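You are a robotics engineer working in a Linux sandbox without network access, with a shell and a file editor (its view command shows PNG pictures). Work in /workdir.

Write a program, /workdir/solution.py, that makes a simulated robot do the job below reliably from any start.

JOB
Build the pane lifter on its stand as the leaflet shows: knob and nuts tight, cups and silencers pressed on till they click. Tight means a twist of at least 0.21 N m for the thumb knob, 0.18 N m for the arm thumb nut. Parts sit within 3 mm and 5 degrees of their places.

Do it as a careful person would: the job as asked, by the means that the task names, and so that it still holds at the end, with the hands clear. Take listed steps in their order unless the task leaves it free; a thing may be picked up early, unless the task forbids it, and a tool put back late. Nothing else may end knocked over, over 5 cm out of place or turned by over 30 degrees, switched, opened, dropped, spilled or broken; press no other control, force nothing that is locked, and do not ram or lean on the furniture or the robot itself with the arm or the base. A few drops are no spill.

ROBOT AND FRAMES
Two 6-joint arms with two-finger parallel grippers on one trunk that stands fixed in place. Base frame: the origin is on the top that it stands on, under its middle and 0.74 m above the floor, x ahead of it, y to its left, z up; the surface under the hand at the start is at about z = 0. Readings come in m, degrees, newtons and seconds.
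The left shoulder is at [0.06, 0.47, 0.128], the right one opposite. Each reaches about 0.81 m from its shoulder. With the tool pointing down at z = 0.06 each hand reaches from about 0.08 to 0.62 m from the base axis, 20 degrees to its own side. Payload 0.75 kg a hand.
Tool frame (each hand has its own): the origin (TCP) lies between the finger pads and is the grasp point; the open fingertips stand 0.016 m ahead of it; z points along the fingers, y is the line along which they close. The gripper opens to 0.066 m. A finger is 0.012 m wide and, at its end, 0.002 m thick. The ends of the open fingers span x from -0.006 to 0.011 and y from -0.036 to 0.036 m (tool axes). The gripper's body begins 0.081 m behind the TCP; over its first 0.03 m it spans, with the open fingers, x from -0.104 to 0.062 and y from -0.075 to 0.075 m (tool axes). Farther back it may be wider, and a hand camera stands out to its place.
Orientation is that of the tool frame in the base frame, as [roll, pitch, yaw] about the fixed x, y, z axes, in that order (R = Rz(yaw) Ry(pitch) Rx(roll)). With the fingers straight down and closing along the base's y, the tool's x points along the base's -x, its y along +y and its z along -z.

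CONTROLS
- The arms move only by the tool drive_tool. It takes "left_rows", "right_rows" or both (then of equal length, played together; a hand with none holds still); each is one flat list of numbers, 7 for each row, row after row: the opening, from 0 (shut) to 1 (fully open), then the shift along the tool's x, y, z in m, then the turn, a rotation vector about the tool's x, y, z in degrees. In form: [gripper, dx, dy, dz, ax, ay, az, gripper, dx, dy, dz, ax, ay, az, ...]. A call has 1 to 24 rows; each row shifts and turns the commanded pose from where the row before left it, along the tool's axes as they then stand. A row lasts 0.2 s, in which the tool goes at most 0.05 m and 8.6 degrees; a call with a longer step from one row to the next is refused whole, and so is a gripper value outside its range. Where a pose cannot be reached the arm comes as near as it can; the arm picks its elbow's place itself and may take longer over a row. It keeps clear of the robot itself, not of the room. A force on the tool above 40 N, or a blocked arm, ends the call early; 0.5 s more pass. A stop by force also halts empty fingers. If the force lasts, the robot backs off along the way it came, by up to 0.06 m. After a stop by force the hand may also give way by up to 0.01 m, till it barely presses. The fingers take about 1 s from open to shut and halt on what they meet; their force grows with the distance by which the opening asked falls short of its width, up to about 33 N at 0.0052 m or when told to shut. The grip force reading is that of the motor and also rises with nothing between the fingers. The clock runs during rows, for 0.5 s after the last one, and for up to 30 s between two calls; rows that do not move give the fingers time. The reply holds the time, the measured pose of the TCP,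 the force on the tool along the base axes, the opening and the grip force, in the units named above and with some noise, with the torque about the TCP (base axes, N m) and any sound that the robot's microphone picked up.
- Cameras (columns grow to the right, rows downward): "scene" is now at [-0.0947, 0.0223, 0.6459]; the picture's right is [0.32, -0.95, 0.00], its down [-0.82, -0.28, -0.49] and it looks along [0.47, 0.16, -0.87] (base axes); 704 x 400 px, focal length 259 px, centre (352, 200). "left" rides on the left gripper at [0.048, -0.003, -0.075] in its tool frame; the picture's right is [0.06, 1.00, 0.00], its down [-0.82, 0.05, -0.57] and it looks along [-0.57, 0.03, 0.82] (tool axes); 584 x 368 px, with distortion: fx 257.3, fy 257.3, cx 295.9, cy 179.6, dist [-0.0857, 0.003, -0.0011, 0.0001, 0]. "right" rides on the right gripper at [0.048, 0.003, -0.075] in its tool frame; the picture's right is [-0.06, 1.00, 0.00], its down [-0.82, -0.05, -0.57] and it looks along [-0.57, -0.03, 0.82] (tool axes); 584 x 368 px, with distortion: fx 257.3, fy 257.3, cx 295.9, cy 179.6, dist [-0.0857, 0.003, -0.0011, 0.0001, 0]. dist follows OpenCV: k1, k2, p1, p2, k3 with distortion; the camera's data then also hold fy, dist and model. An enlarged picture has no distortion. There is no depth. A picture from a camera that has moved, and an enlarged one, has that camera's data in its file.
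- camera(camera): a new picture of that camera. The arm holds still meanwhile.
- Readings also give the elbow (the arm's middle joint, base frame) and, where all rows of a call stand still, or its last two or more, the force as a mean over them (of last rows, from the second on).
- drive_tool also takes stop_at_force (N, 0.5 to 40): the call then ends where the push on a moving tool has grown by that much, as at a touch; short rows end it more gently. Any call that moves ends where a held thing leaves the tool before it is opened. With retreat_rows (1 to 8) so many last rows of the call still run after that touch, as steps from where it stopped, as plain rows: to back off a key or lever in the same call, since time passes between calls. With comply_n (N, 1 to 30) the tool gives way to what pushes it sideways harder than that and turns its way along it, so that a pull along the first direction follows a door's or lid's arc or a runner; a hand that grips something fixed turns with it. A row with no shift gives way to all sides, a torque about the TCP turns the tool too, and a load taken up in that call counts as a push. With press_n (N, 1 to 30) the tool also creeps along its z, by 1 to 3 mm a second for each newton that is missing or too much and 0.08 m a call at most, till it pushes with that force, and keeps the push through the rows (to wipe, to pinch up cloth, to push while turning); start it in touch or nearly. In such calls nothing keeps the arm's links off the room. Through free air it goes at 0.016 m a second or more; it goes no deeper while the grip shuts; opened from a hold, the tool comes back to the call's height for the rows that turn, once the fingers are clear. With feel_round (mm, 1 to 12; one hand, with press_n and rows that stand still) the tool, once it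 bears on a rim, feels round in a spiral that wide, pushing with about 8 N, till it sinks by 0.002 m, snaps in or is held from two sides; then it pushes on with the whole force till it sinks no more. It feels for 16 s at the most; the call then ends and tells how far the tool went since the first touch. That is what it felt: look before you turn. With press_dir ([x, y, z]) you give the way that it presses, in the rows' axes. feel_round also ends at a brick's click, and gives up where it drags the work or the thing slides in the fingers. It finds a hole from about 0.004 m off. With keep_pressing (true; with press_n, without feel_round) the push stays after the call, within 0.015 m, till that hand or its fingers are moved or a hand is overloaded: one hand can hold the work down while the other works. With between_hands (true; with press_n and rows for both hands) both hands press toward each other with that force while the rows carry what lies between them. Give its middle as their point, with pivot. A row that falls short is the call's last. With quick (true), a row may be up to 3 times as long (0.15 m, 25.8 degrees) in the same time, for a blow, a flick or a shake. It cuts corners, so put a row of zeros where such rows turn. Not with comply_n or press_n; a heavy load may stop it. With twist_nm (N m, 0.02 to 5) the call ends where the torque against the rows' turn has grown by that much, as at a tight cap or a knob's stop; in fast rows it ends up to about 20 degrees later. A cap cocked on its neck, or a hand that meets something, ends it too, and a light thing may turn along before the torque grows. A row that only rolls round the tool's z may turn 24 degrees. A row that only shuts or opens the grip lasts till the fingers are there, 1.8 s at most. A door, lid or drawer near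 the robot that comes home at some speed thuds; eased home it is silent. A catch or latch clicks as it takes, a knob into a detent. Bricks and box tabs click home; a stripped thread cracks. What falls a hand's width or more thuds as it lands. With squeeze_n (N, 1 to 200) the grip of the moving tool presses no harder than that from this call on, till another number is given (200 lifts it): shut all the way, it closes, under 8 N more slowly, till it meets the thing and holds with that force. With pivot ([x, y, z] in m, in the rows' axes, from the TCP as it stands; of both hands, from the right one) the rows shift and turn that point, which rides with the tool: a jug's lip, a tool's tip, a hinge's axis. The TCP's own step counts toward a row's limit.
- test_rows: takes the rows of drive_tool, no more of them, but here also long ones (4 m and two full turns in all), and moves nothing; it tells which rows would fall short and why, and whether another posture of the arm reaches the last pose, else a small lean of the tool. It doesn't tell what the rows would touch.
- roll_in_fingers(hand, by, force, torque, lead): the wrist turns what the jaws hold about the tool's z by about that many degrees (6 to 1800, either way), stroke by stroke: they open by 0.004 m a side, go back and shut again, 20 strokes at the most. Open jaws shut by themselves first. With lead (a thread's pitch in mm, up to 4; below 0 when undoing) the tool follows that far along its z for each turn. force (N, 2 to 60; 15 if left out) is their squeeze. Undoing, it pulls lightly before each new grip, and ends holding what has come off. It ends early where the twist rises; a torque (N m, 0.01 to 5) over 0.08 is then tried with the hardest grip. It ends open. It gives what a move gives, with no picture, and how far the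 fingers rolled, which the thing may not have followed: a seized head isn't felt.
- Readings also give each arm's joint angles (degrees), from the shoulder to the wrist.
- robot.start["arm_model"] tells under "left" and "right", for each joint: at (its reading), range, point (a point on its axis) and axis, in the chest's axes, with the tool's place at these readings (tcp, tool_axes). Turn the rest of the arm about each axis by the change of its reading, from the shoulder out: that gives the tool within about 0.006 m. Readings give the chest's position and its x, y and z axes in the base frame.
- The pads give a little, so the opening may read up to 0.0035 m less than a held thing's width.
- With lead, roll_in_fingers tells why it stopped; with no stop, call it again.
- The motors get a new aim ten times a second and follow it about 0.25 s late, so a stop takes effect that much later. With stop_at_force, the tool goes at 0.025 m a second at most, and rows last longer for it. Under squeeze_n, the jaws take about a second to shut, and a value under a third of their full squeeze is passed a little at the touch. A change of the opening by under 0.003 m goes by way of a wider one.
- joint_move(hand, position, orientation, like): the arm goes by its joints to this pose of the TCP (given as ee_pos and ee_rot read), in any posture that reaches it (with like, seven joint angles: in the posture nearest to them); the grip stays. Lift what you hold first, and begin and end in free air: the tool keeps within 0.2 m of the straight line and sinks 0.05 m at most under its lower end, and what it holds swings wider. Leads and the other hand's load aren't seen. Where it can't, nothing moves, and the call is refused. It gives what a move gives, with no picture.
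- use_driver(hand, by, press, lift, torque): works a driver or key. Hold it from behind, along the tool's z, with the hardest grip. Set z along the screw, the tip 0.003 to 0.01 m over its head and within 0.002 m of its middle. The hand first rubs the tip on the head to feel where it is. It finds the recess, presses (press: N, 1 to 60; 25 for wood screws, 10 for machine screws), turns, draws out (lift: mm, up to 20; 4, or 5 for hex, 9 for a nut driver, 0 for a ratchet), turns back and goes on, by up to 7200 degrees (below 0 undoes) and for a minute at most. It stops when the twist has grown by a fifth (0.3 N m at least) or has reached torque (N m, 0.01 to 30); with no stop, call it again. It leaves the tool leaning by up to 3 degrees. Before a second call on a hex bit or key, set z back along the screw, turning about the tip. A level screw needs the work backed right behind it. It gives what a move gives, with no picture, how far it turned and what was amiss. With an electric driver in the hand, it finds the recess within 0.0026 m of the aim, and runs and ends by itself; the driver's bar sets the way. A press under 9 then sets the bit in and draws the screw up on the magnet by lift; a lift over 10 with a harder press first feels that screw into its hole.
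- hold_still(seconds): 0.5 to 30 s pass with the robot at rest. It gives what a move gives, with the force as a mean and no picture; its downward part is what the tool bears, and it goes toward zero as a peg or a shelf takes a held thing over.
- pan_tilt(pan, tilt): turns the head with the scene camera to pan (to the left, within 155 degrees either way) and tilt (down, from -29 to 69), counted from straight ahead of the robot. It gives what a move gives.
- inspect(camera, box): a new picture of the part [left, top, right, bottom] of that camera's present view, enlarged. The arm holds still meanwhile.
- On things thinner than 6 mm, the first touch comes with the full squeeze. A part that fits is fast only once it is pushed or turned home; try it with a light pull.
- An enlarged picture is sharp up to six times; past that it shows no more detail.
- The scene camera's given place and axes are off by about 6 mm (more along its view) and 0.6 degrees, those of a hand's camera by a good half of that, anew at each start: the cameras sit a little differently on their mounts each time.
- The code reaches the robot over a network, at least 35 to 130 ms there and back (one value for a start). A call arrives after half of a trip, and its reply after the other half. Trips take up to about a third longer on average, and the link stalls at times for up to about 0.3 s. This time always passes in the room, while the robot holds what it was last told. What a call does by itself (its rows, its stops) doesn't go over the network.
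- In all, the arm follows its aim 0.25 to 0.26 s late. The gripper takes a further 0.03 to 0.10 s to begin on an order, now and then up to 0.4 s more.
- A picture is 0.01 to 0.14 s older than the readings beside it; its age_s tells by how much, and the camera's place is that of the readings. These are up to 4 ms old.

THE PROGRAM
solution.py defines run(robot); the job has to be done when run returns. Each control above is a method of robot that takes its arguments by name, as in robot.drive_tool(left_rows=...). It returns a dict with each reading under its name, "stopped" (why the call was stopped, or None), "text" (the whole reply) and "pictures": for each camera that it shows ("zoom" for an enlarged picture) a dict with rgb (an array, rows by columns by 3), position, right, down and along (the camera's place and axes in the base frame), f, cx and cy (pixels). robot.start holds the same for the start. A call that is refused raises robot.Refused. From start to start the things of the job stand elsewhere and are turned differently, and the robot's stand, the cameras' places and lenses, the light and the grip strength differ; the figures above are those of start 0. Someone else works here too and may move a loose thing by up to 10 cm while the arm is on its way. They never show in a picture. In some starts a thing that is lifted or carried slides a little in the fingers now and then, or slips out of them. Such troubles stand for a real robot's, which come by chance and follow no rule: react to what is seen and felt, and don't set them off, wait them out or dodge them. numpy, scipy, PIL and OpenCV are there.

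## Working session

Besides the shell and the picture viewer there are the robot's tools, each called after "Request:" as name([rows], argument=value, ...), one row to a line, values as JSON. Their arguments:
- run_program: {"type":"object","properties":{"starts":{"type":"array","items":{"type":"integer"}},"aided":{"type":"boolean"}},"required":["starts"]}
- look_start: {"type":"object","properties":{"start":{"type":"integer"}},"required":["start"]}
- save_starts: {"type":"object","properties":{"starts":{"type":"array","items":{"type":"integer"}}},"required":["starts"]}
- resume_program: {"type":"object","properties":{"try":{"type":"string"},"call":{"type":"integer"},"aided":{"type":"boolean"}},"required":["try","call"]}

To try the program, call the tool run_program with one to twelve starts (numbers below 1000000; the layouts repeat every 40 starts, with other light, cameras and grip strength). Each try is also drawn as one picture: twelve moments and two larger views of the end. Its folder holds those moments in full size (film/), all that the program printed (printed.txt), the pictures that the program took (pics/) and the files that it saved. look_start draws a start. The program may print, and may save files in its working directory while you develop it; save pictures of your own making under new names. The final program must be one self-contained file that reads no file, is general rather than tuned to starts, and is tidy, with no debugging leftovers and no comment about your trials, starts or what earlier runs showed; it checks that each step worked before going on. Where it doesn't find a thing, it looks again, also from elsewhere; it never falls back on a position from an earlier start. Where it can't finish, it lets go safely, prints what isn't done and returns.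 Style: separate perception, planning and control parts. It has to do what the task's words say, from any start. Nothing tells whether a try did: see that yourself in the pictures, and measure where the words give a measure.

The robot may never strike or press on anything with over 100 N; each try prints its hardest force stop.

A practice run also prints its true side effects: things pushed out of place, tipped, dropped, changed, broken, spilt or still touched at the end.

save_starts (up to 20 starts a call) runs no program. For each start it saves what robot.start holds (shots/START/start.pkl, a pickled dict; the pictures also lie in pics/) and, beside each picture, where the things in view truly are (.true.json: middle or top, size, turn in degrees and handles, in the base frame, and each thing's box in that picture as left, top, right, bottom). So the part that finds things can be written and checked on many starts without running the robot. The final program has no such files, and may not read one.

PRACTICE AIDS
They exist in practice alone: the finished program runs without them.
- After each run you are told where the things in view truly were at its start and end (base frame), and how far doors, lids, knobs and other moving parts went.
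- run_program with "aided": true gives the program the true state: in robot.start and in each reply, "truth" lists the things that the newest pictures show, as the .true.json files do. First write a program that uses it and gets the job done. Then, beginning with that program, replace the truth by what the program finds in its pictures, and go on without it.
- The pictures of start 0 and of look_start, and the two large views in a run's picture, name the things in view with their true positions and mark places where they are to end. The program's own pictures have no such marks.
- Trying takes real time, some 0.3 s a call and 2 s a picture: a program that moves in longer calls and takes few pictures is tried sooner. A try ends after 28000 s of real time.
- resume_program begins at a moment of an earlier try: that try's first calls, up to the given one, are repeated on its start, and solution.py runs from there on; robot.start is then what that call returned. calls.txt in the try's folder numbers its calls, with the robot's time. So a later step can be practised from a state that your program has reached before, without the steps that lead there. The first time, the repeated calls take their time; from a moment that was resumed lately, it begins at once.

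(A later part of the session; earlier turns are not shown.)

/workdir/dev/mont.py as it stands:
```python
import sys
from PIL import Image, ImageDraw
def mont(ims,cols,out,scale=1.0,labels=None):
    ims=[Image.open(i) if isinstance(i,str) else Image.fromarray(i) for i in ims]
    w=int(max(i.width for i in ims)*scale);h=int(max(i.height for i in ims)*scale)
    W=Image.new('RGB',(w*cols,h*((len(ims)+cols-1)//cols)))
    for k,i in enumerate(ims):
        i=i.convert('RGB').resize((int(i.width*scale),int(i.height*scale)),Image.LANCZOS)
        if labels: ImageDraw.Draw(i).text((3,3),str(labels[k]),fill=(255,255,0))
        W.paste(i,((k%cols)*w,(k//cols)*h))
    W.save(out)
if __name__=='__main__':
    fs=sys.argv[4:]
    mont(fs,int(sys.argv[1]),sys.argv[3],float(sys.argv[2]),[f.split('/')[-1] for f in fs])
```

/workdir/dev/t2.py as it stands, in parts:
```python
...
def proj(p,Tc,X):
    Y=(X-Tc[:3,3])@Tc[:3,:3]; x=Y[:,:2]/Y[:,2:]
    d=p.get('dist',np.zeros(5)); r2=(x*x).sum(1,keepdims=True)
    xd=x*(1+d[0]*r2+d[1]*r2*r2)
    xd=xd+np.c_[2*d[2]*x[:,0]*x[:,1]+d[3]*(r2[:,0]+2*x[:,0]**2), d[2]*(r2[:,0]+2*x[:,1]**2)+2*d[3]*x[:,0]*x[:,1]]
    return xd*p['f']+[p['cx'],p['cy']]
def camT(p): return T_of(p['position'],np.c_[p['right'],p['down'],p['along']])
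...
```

Request:
run_program(starts=[1], aided=true)

```text
start 1: the program ran to its end; ended at 89 s after 92 calls; force stops 0; side effects: none; picture: runs/007_start1/film.png
truly, at the start (base frame, m): main beam middle [0.052, 0.273, 0.018], turned -113.0 degrees; vacuum ejector middle [0.431, 0.462, 0.011], turned 52.0 degrees; cross arm middle [0.225, 0.225, 0.025], turned 98.0 degrees; buffer sleeve middle [0.279, -0.322, 0.012], turned 124.0 degrees; buffer sleeve middle [0.118, -0.034, 0.012], turned 125.0 degrees; cross arm middle [0.353, 0.363, 0.025], turned -94.0 degrees; buffer sleeve middle [0.204, -0.439, 0.012], turned 6.0 degrees; buffer sleeve middle [0.382, -0.407, 0.012], turned -171.0 degrees; thumb knob middle [0.202, -0.09, 0.01], turned 177.0 degrees; arm thumb nut middle [0.515, -0.304, 0.008], turned -133.0 degrees; exhaust silencer middle [0.318, -0.071, 0.016], turned 79.0 degrees; bellows suction cup middle [0.144, 0.045, 0.016], turned 131.0 degrees; bellows suction cup middle [0.382, 0.04, 0.016], turned 131.0 degrees; arm thumb nut middle [0.1, -0.107, 0.008], turned -178.0 degrees; exhaust silencer middle [0.214, -0.204, 0.016], turned 110.0 degrees; bellows suction cup middle [0.413, -0.099, 0.016], turned -44.0 degrees
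truly, at the end (base frame, m): main beam middle [0.052, 0.273, 0.018], turned -113.0 degrees; vacuum ejector middle [0.431, 0.462, 0.011], turned 52.0 degrees; cross arm middle [0.225, 0.225, 0.025], turned 98.0 degrees; buffer sleeve middle [0.279, -0.322, 0.012], turned 124.0 degrees; buffer sleeve middle [0.118, -0.034, 0.012], turned 125.0 degrees; cross arm middle [0.353, 0.363, 0.025], turned -94.0 degrees; buffer sleeve middle [0.204, -0.439, 0.012], turned 6.0 degrees; buffer sleeve middle [0.382, -0.407, 0.012], turned -171.0 degrees; thumb knob middle [0.202, -0.09, 0.01], turned 177.0 degrees; arm thumb nut middle [0.515, -0.304, 0.008], turned -133.0 degrees; exhaust silencer middle [0.318, -0.071, 0.016], turned 79.0 degrees; bellows suction cup middle [0.144, 0.045, 0.016], turned 131.0 degrees; bellows suction cup middle [0.382, 0.04, 0.016], turned 131.0 degrees; arm thumb nut middle [0.1, -0.107, 0.008], turned -178.0 degrees; exhaust silencer middle [0.214, -0.204, 0.016], turned 110.0 degrees; bellows suction cup middle [0.413, -0.099, 0.016], turned -44.0 degrees
```

```bash
cd /workdir; F=($(ls runs/007_start1/pics/*zoom.png)); python3 dev/mont.py 3 0.85 pics/a.png ${F[@]:0:12};  python3 dev/mont.py 3 0.85 pics/b.png ${F[@]:12:12}; cat ${F[0]%.png}.json
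```

```text
{"position": [0.2528, -0.3174, 0.1638], "right": [0.0613, 0.9981, -0.0013], "down": [0.8124, -0.0492, 0.5811], "along": [0.5799, -0.0367, -0.8138], "f": 720.6, "cx": 308.4, "cy": 533.9, "age_s": 0.035}
```

View /workdir/pics/a.png

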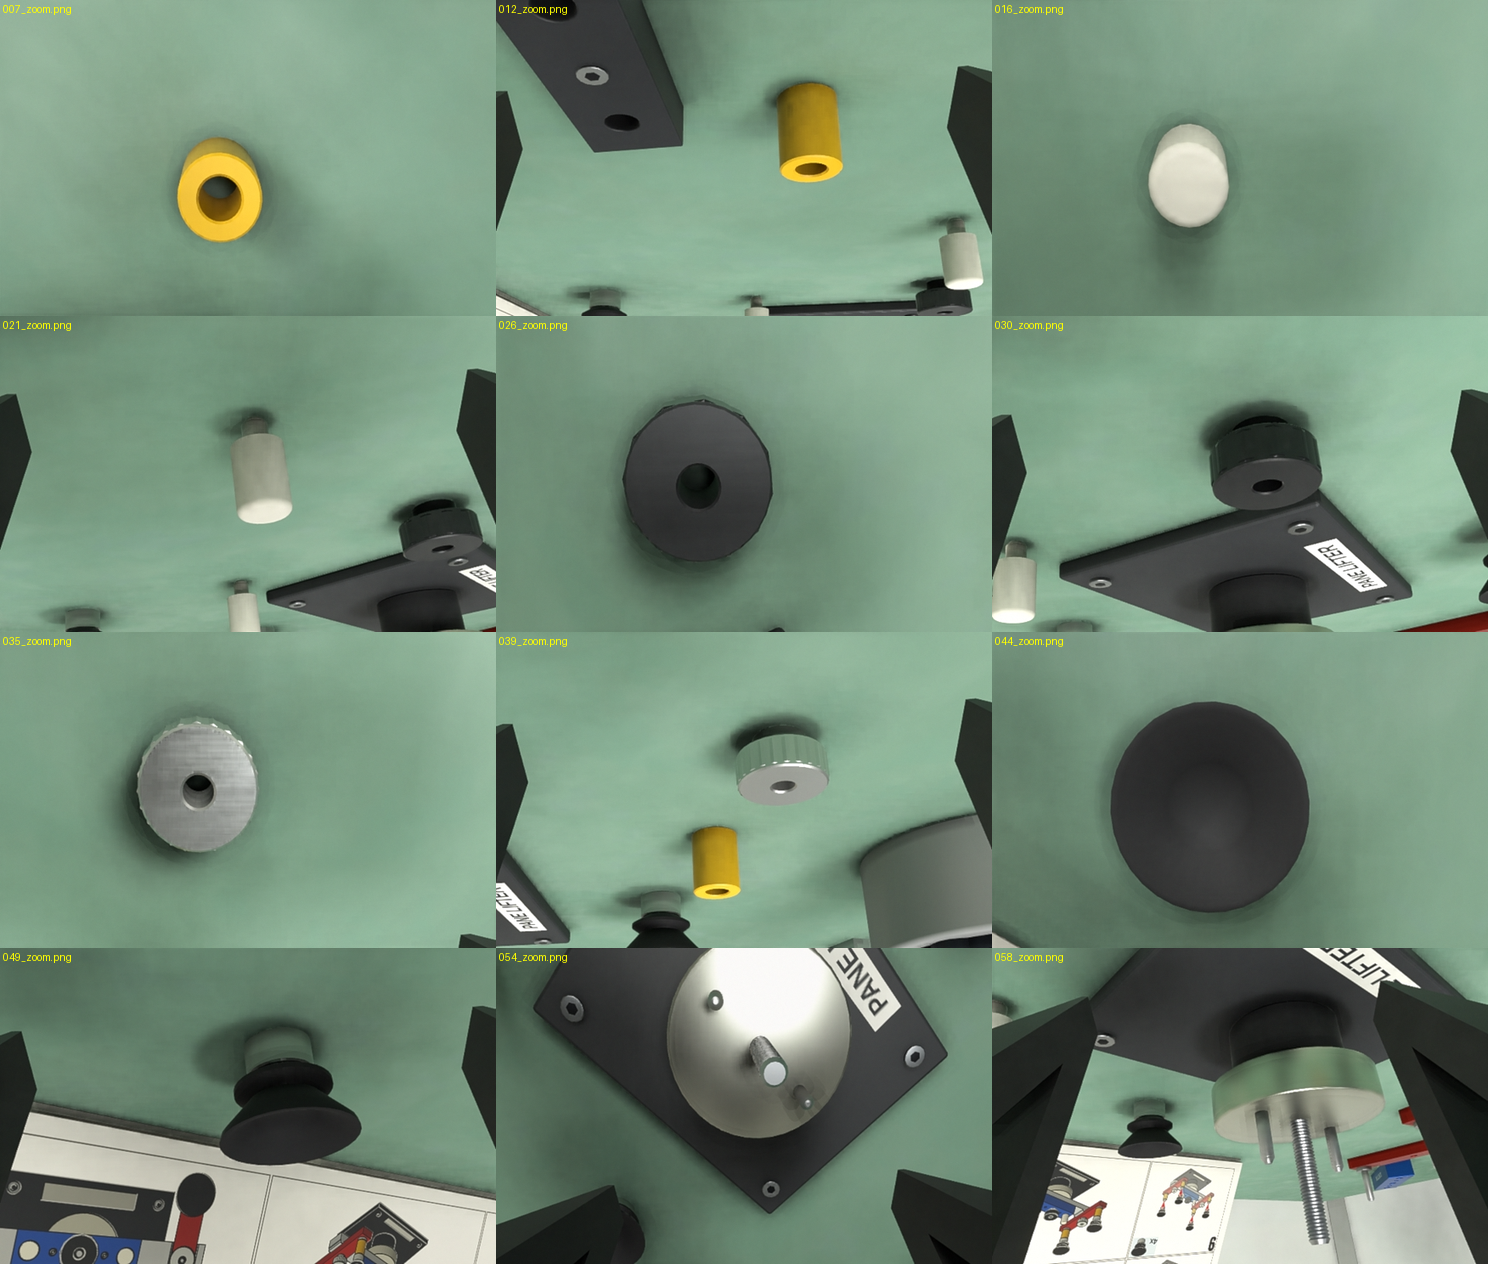

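View /workdir/pics/b.png

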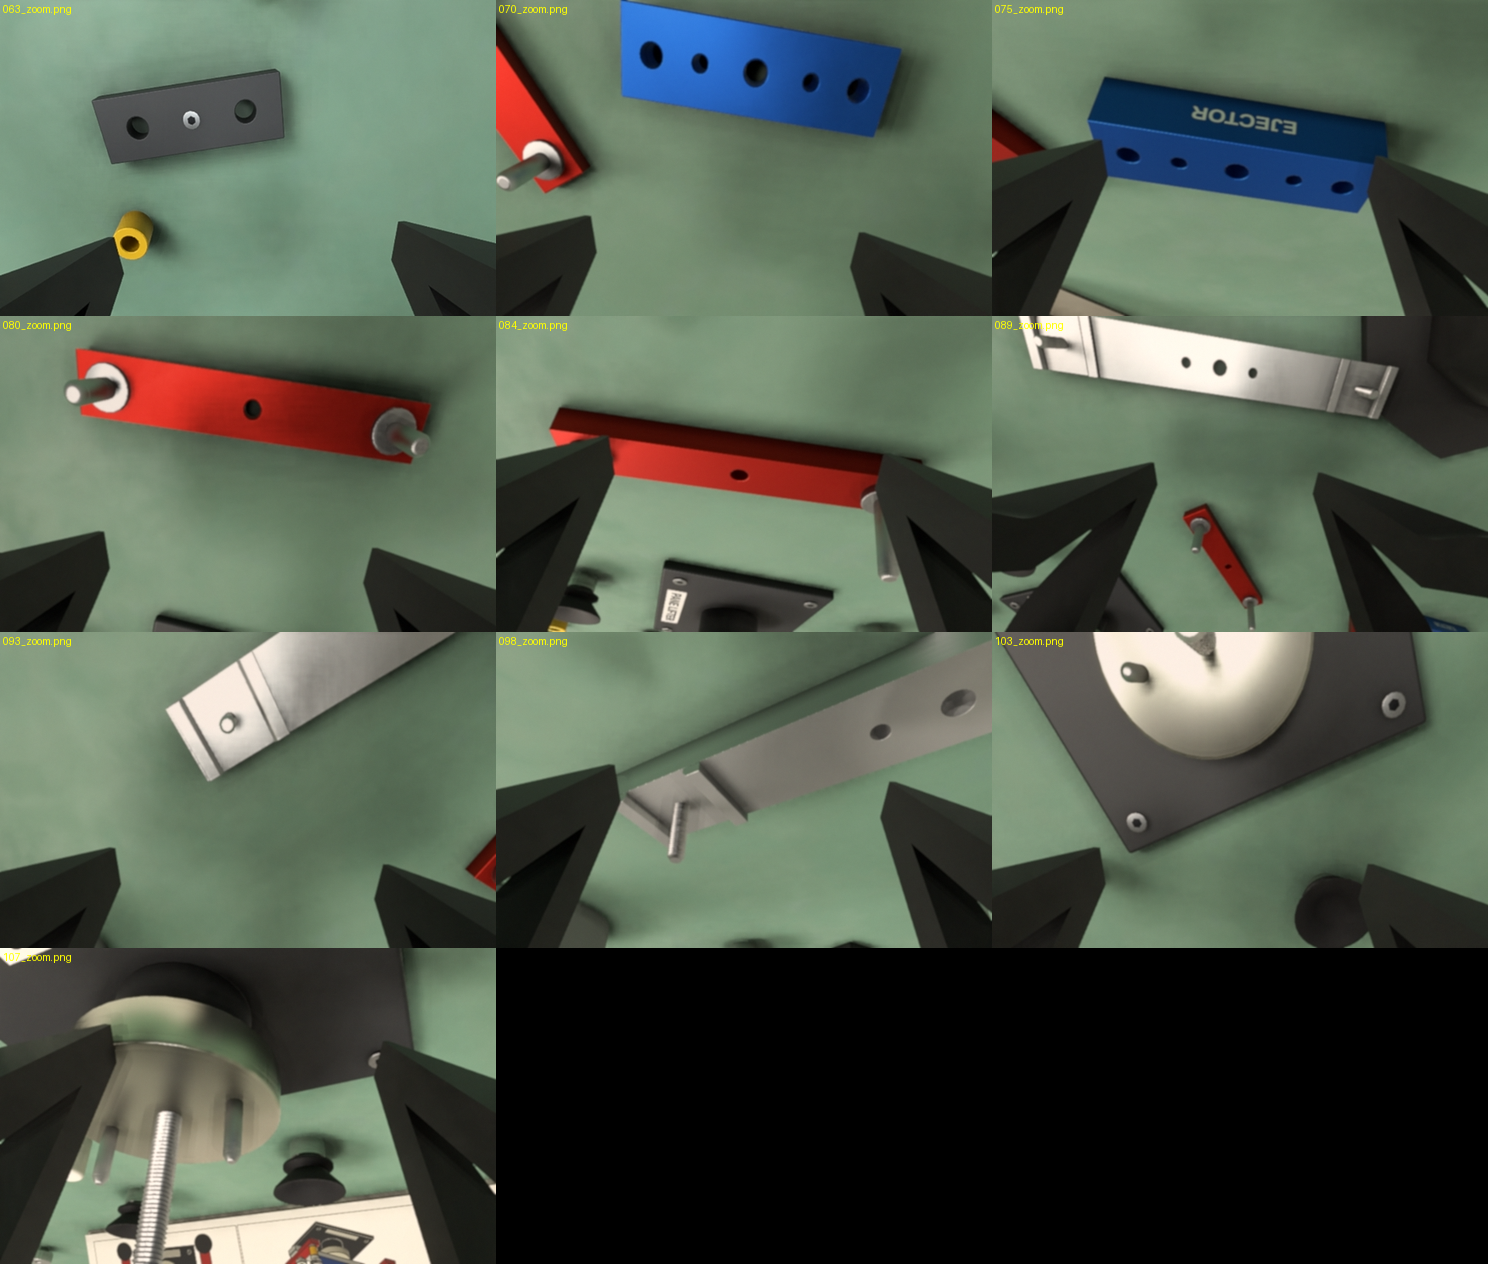

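```bash
cd /workdir; cat > dev/t5.py <<'EOF'
import sys; sys.path.insert(0,'/workdir/dev')
from t2 import *
from mont import mont
import cv2
ims=[]
for s in range(20):
    st=pickle.load(open(f'shots/{s}/start.pkl','rb')); p=st['pictures']['scene']
    xs=np.arange(0.8,-0.1,-0.004); ys=np.arange(0.68,-0.68,-0.004)
    X=np.stack(np.meshgrid(xs,ys,[0.0],indexing='ij'),-1).reshape(-1,3)
    u=proj(p,camT(p),X).reshape(len(xs),len(ys),2).astype(np.float32)
    im=cv2.remap(p['rgb'],u[...,0],u[...,1],cv2.INTER_LINEAR)
    for y in(.47,-.47): cv2.circle(im,(int((.68-y)/.004),int((.8-.06)/.004)),int(.57/.004),(255,0,255),1)
    for x in(.2,.4,.6): cv2.line(im,(0,int((.8-x)/.004)),(8,int((.8-x)/.004)),(255,255,0),1)
    ims.append(im)
mont(ims,4,'pics/a.png',1.1,list(range(20)))
EOF
python3 dev/t5.py
```

```text
(no output)
```

View /workdir/pics/a.png

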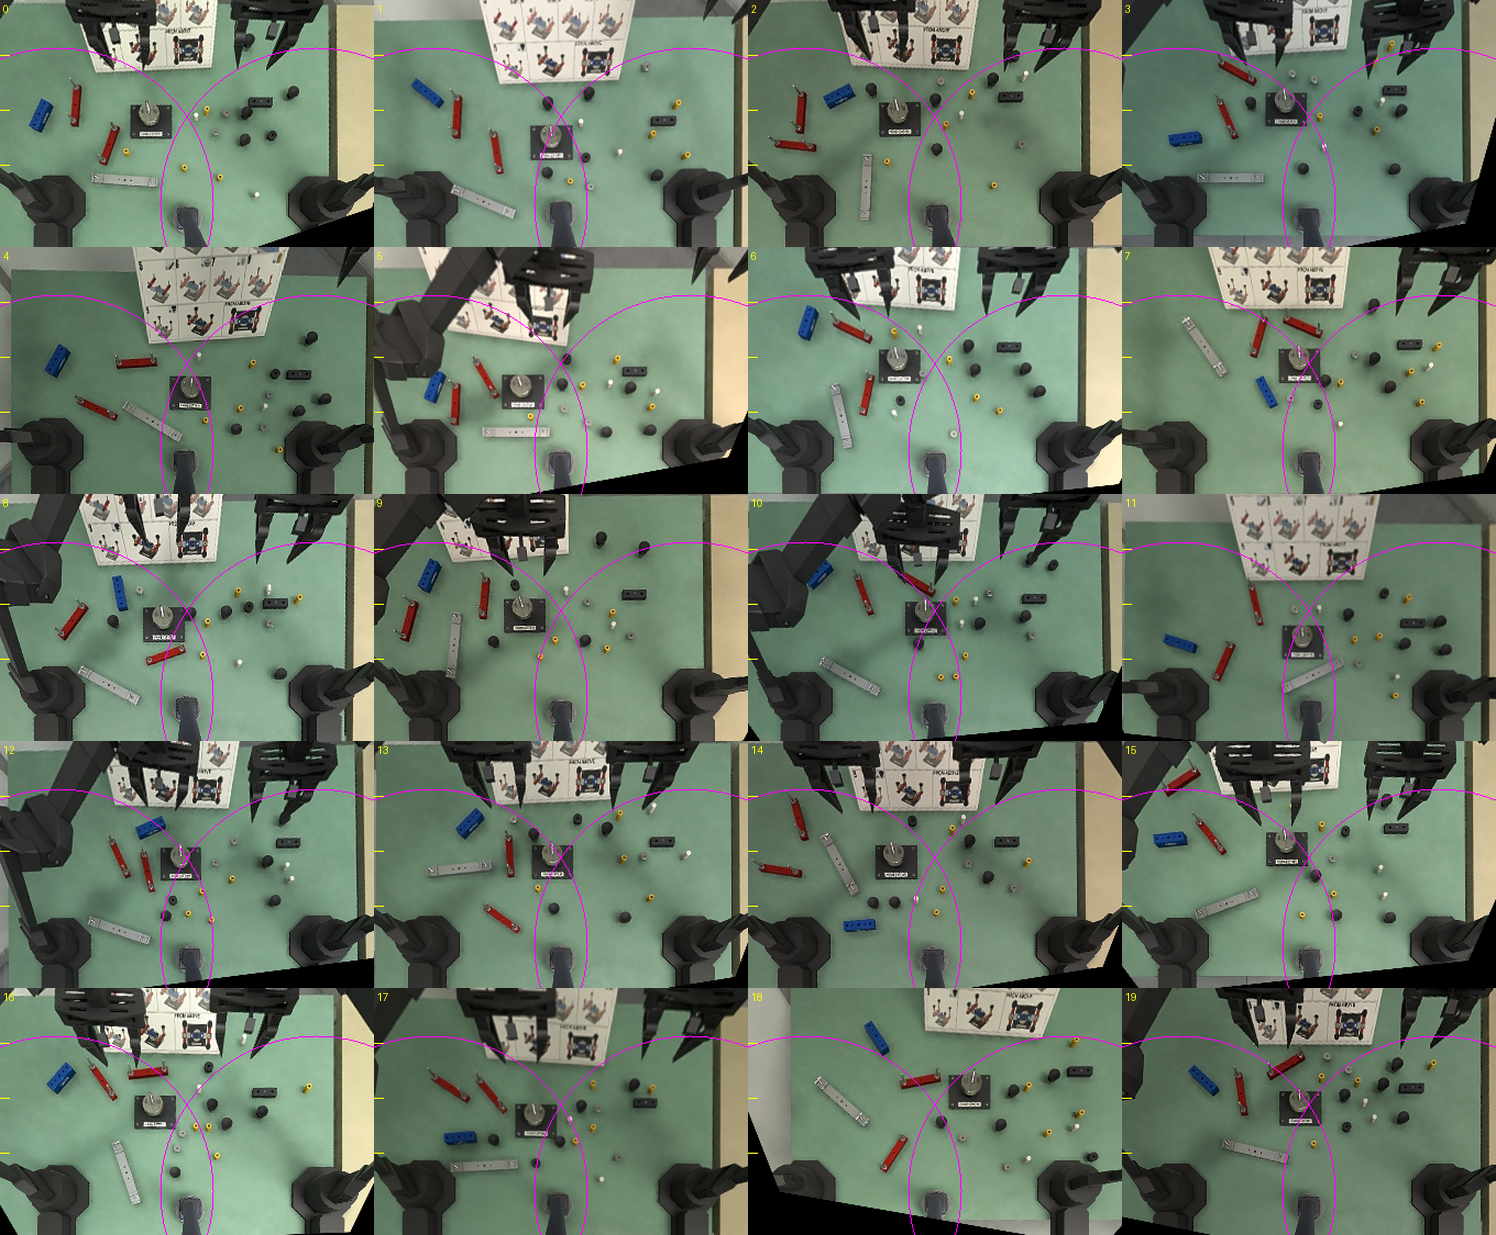

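```bash
mkdir -p /workdir/src; cd /workdir; cat > src/a_geom.py <<'EOF'
import numpy as np
import cv2
from scipy.spatial import ConvexHull
from scipy.spatial.transform import Rotation

MM = 0.001
UP = np.array([0.0, 0.0, 1.0])


# ======================================================================================
# Rigid motions
# ======================================================================================

def turn(vector):
    return cv2.Rodrigues(np.array(vector, float))[0]


def turn_vector(matrix):
    return Rotation.from_matrix(matrix).as_rotvec()


def frame(position=(0.0, 0.0, 0.0), axes=None):
    pose = np.eye(4)
    pose[:3, 3] = position
    if axes is not None:
        pose[:3, :3] = axes
    return pose


def flat(x, y, z=0.0, yaw=0.0):
    return frame((x, y, z), turn(UP * yaw))


def inverse(pose):
    return frame(-pose[:3, :3].T @ pose[:3, 3], pose[:3, :3].T)


def apply(pose, points):
    return np.asarray(points, float) @ pose[:3, :3].T + pose[:3, 3]


def nudge(step):
    """A pose from three shifts and a rotation vector."""
    return frame(step[:3], turn(step[3:]))


def difference(start, end):
    """The step, in the axes of start, that leads to end."""
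    change = inverse(start) @ end
    return np.r_[change[:3, 3], turn_vector(change[:3, :3])]


def adjoint(pose):
    """Carries a small step from the axes of pose into the axes around it."""
    x, y, z = pose[:3, 3]
    result = np.zeros((6, 6))
    result[:3, :3] = result[3:, 3:] = pose[:3, :3]
    result[:3, 3:] = np.array([[0, -z, y], [z, 0, -x], [-y, x, 0]]) @ pose[:3, :3]
    return result


def shifted(pose, shift):
    return frame(pose[:3, 3] + shift, pose[:3, :3])


def heading(pose):
    return np.arctan2(pose[1, 0], pose[0, 0])


def wrap(angle, period=2 * np.pi):
    return (angle + period / 2) % period - period / 2


def unit(vectors):
    return vectors / np.maximum(np.linalg.norm(vectors, axis=-1, keepdims=True), 1e-12)


# ======================================================================================
# Shapes
# ======================================================================================

class Solid:
    """A convex piece, kept as corner points and bounding planes."""

    def __init__(self, corners):
        self.corners = np.array(corners, float)
        planes = np.unique(ConvexHull(self.corners).equations.round(7), axis=0)
        self.normals, self.offsets = planes[:, :3], planes[:, 3]
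        self.middle = (self.corners.min(0) + self.corners.max(0)) / 2
        self.radius = np.linalg.norm(self.corners - self.middle, axis=1).max()

    def distance(self, points):
        return (points @ self.normals.T + self.offsets).max(1)

    def hides(self, eye, points, margin):
        """Which sight lines from the eye to the points pass through this piece."""
        rays = points - eye
        along = np.clip(rays @ (self.middle - eye) / (rays * rays).sum(1), 0, 1)
        hidden = np.linalg.norm(eye + along[:, None] * rays - self.middle, axis=1) < self.radius + max(margin, 0)
        if hidden.any():
            slope = rays[hidden] @ self.normals.T
            slope[np.abs(slope) < 1e-12] = 1e-12
            crossing = (margin - self.normals @ eye - self.offsets) / slope
            enter = np.where(slope < 0, crossing, 0).max(1)
            leave = np.where(slope > 0, crossing, 1).min(1)
            hidden[hidden] = enter < leave
        return hidden


class Shape:
    """Convex pieces with the edges that a camera can find on them. Sizes are given in mm."""

    def __init__(self):
        self.solids, self.lines, self.rings, self.cones = [], [], [], []

    def line(self, start, end):
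        self.lines.append((np.array(start, float) * MM, np.array(end, float) * MM))
        return self

    def outline(self, corners):
        for start, end in zip(corners, corners[1:] + corners[:1]):
            self.line(start, end)
        return self

    def ring(self, x, y, z, radius):
        self.rings.append((np.array([x, y, z], float) * MM, radius * MM))
        return self

    def hull(self, corners):
        self.solids.append(Solid(np.array(corners, float) * MM))
        return self

    def box(self, x0, x1, y0, y1, z0, z1, foot=True):
        plan = [(x0, y0), (x1, y0), (x1, y1), (x0, y1)]
        for z in (z0, z1) if foot else (z1,):
            self.outline([(x, y, z) for x, y in plan])
        return self.hull([(x, y, z) for x, y in plan for z in (z0, z1)])

    def cone(self, x, y, z0, z1, r0, r1=None, rims=(True, True), sides=True):
        r1 = r0 if r1 is None else r1
        angles = np.linspace(0, 2 * np.pi, 20, endpoint=False)
        for z, radius, seen in ((z0, r0, rims[0]), (z1, r1, rims[1])):
            if seen:
                self.ring(x, y, z, radius)
        if sides:
            self.cones.append(np.array([x, y, z0, z1, r0, r1]) * MM)
        return self.hull([(x + r * np.cos(a), y + r * np.sin(a), z) for z, r in ((z0, r0), (z1, r1)) for a in angles])

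    @property
    def corners(self):
        return np.vstack([solid.corners for solid in self.solids])

    def distance(self, points):
        return np.min([solid.distance(points) for solid in self.solids], axis=0)

    def hides(self, eye, points, margin):
        hidden = np.zeros(len(points), bool)
        for solid in self.solids:
            hidden |= solid.hides(eye, points, margin)
        return hidden

    def edges(self, eye, pitch):
        """Points on the edges seen from the eye, about pitch radians apart, and the edges' directions."""
        points, tangents = [], []
        lines = list(self.lines)
        for x, y, z0, z1, r0, r1 in self.cones:
            away = eye[:2] - (x, y)
            cosine = (r0 + (r1 - r0) * (eye[2] - z0) / (z1 - z0)) / max(np.hypot(*away), 1e-9)
            if abs(cosine) < 1:
                for side in (-1, 1):
                    angle = np.arctan2(away[1], away[0]) + side * np.arccos(cosine)
                    out = np.array([np.cos(angle), np.sin(angle), 0.0])
                    lines.append(((x, y, z0) + r0 * out, (x, y, z1) + r1 * out))
        for start, end in lines:
            count = int(min(np.linalg.norm(unit(end - eye) - unit(start - eye)) / pitch, 60))
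            share = (np.arange(count)[:, None] + 1) / (count + 1)
            points.append(start + share * (end - start))
            tangents.append(np.tile(unit(end - start), (count, 1)))
        for middle, radius in self.rings:
            count = int(min(2 * np.pi * radius / np.linalg.norm(middle - eye) / pitch, 72))
            if count >= 5:
                angles = np.linspace(0, 2 * np.pi, count, endpoint=False)
                points.append(middle + radius * np.c_[np.cos(angles), np.sin(angles), 0 * angles])
                tangents.append(np.c_[-np.sin(angles), np.cos(angles), 0 * angles])
        if not points:
            return np.zeros((0, 3)), np.zeros((0, 3))
        points, tangents = np.vstack(points), np.vstack(tangents)
        shown = ~self.hides(eye, points, -0.03 * MM)
        return points[shown], tangents[shown]
EOF
cat > dev/view0.py <<'EOF'
import sys; sys.path.insert(0,'/workdir/src'); sys.path.insert(0,'/workdir/dev')
from a_geom import *
class View:
    OFF=0.5
    def __init__(s,p):
        s.rgb=p['rgb']; s.f=p['f']; s.c=np.array([p['cx'],p['cy']])-s.OFF; s.dist=np.array(p['dist']) if 'dist' in p else np.zeros(5)
        s.pose=frame(p['position'],Rotation.from_matrix(np.c_[p['right'],p['down'],p['along']]).as_matrix())
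        s.size=np.array(s.rgb.shape[1::-1])
        im=np.sqrt(cv2.GaussianBlur(s.rgb.astype(np.float32),(0,0),0.8)+6)
        m=im.mean(2,keepdims=True); s.feat=(m+2.0*(im-m)).astype(np.float32)
    def project(s,P):
        x=P[:,:2]/np.maximum(P[:,2:],1e-3); k1,k2,p1,p2,k3=s.dist
        r2=np.minimum((x*x).sum(1),3.0); a,b=x.T; k=1+r2*(k1+r2*(k2+r2*k3))
        return np.c_[a*k+2*p1*a*b+p2*(r2+2*a*a), b*k+p1*(r2+2*b*b)+2*p2*a*b]*s.f+s.c
    def rays(s,u):
        u=np.atleast_2d(u).astype(float); x=(u-s.c)/s.f
        for _ in range(8): x=x+(u-s.project(np.c_[x,np.ones(len(x))]))/s.f
        return np.c_[x,np.ones(len(x))]
    def match(s,u,n,rng):
        steps=np.arange(-np.ceil(rng)-1,np.ceil(rng)+1.01,0.5); t=np.c_[-n[:,1],n[:,0]]
        prof=0
        for k in(-1.2,0,1.2):
            g=(u[:,None]+steps[None,:,None]*n[:,None]+k*t[:,None]).astype(np.float32)
            prof=prof+cv2.remap(s.feat,g[...,0],g[...,1],cv2.INTER_CUBIC,borderMode=cv2.BORDER_REPLICATE)/3
        G=np.linalg.norm(prof[:,2:]-prof[:,:-2],axis=2); st=steps[1:-1]
        pk=np.zeros_like(G,bool); pk[:,1:-1]=(G[:,1:-1]>=G[:,2:])&(G[:,1:-1]>G[:,:-2])
        sc=np.where(pk,G/(G+0.8),0)*np.exp(-0.5*(st/(rng*0.7))**2)
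        i=np.clip(sc.argmax(1),1,len(st)-2); r=np.arange(len(u)); a,b,c=G[r,i-1],G[r,i],G[r,i+1]
        off=st[i]+0.25*np.clip((a-c)/np.minimum(a-2*b+c,-1e-6),-1,1)
        w=np.where(sc.max(1)>0,np.clip((b-0.15)/0.6,0,1),0)
        return off,w
def samples(v,C,bodies,i,pitch=4,mask=None):
    sh,T=bodies[i]; M=inverse(C)@T; eye=inverse(M)[:3,3]
    P,Tn=sh.edges(eye,pitch/v.f)
    Pc=apply(M,P); u=v.project(Pc)
    ok=(Pc[:,2]>0.02)&(u>3).all(1)&(u<v.size-4).all(1)
    W=apply(T,P)
    for j,(s2,T2) in enumerate(bodies):
        if j!=i and ok.any():
            I=inverse(T2); ok[ok]&=~s2.hides(apply(I,C[:3,3]),apply(I,W[ok]),-0.0001)
    if mask is not None: ok[ok]&=~mask[u[ok,1].astype(int),u[ok,0].astype(int)]
    P,Tn,Pc,u=P[ok],Tn[ok],Pc[ok],u[ok]
    d=unit(v.project(Pc+1e-4*Tn@M[:3,:3].T)-u)
    return P,u,np.c_[d[:,1],-d[:,0]]
EOF
python3 dev/mont.py 2 1.3 pics/a.png runs/007_start1/pics/0{54,58}_zoom.png  runs/004_start1/pics/007_zoom.png runs/007_start1/pics/107_zoom.png
```

```text
(no output)
```

View /workdir/pics/a.png

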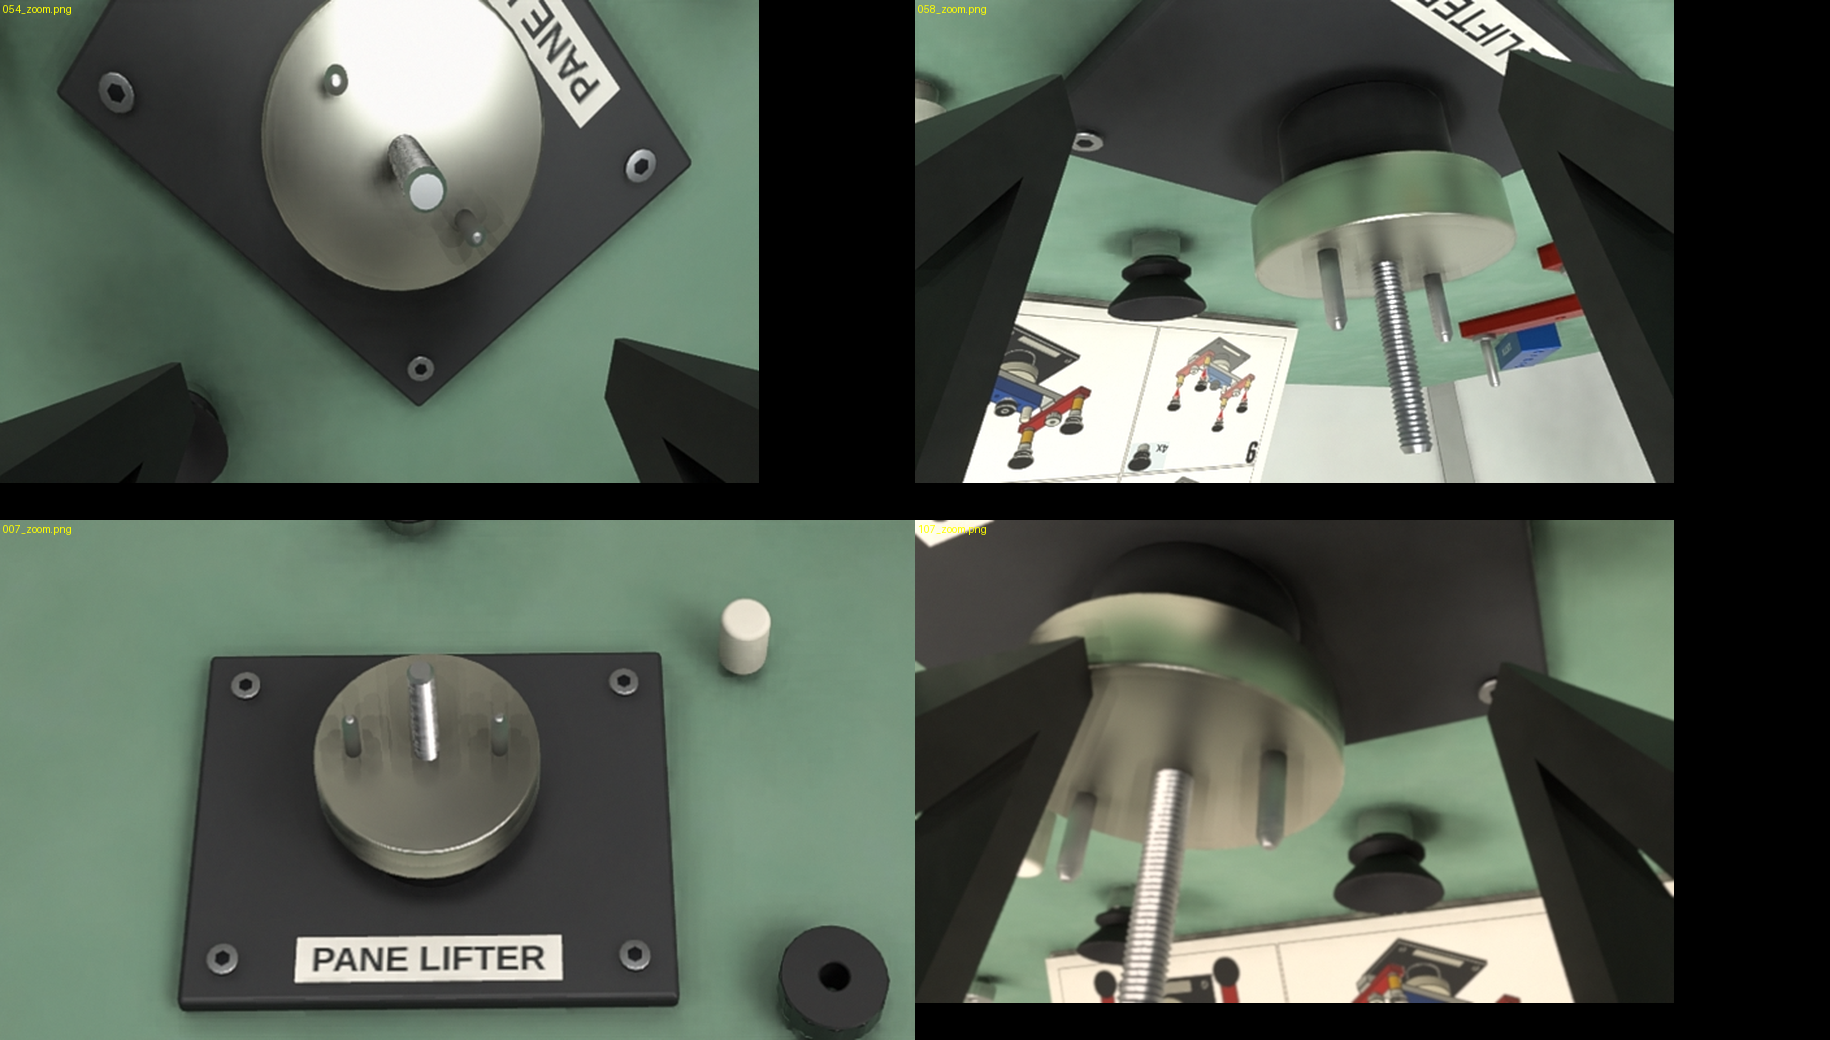

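```bash
cd /workdir; cat > dev/t6.py <<'EOF'
from view0 import *
import json
from PIL import Image
np.set_printoptions(precision=1,suppress=True,linewidth=160)
p=json.load(open('runs/004_start1/pics/007_zoom.json')); p['rgb']=np.array(Image.open('runs/004_start1/pics/007_zoom.png').convert('RGB'))
v=View(p)
def bp(u,z):
    d=v.pose[:3,:3]@v.rays([(u[0]/1.3,(u[1]-520)/1.3)])[0]; return (v.pose[:3,3]+d*(z/1000-v.pose[2,3])/d[2])*1000
S=np.array([bp(u,6) for u in [(245,685),(623,681),(222,958),(634,955)]]); c=S.mean(0); print(c); print(S-c)
print(np.array([bp(u,6)-c for u in [(212,657),(660,653),(180,1000),(678,996),(297,938),(561,935),(295,982),(562,979)]]))
for z in (40,45,50): print(z,np.array([bp(u,z)-c for u in [(314,758),(540,755),(428,853),(353,752),(500,750),(427,755)]])[:,:2].ravel())
for z in (60,65,70): print(z,bp((349,718),z)-c)
for z in (85,90,95): print(z,bp((420,672),z)-c)
print(bp((745,622),31),bp((834,975),19))
EOF
cd /workdir; PYTHONPATH=dev python3 dev/t6.py
```

```text
Traceback (most recent call last):
  File "/workdir/dev/t6.py", line 1, in <module>
    from view0 import *
  File "/workdir/dev/view0.py", line 2, in <module>
    from a_geom import *
  File "/workdir/src/a_geom.py", line 2, in <module>
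    import cv2
ModuleNotFoundError: No module named 'cv2'
```

```bash
cd /workdir; echo $PYTHONPATH; python3 dev/t6.py
```

```text
[277.3  30.7   6. ]
[[ 47.6  63.7   0. ]
 [ 49.1 -62.9   0. ]
 [-48.8  62.7   0. ]
 [-47.9 -63.5   0. ]]
[[ 58.6  75.8   0. ]
 [ 60.1 -75.8   0. ]
 [-62.2  74.2   0. ]
 [-61.  -76.4   0. ]
 [-42.3  40.2   0. ]
 [-41.4 -41.2   0. ]
 [-56.5  39.8   0. ]
 [-55.6 -41.4   0. ]]
40 [  0.7  35.3   1.7 -34.8 -31.4  -1.    2.8  23.3   3.5 -22.3   1.7   0.3]
45 [ -2.2  34.7  -1.1 -34.7 -34.   -1.2  -0.1  22.9   0.6 -22.4  -1.1   0. ]
50 [ -5.   34.2  -4.  -34.7 -36.6  -1.5  -2.9  22.4  -2.3 -22.5  -4.   -0.2]
60 [ 3.  23.4 54. ]
65 [-0.  22.9 59. ]
70 [-3.  22.5 64. ]
85 [ 3.6  0.9 79. ]
90 [ 0.5  0.6 84. ]
95 [-2.6  0.4 89. ]
[333.5 -71.8  31. ] [217.  -91.7  19. ]
```

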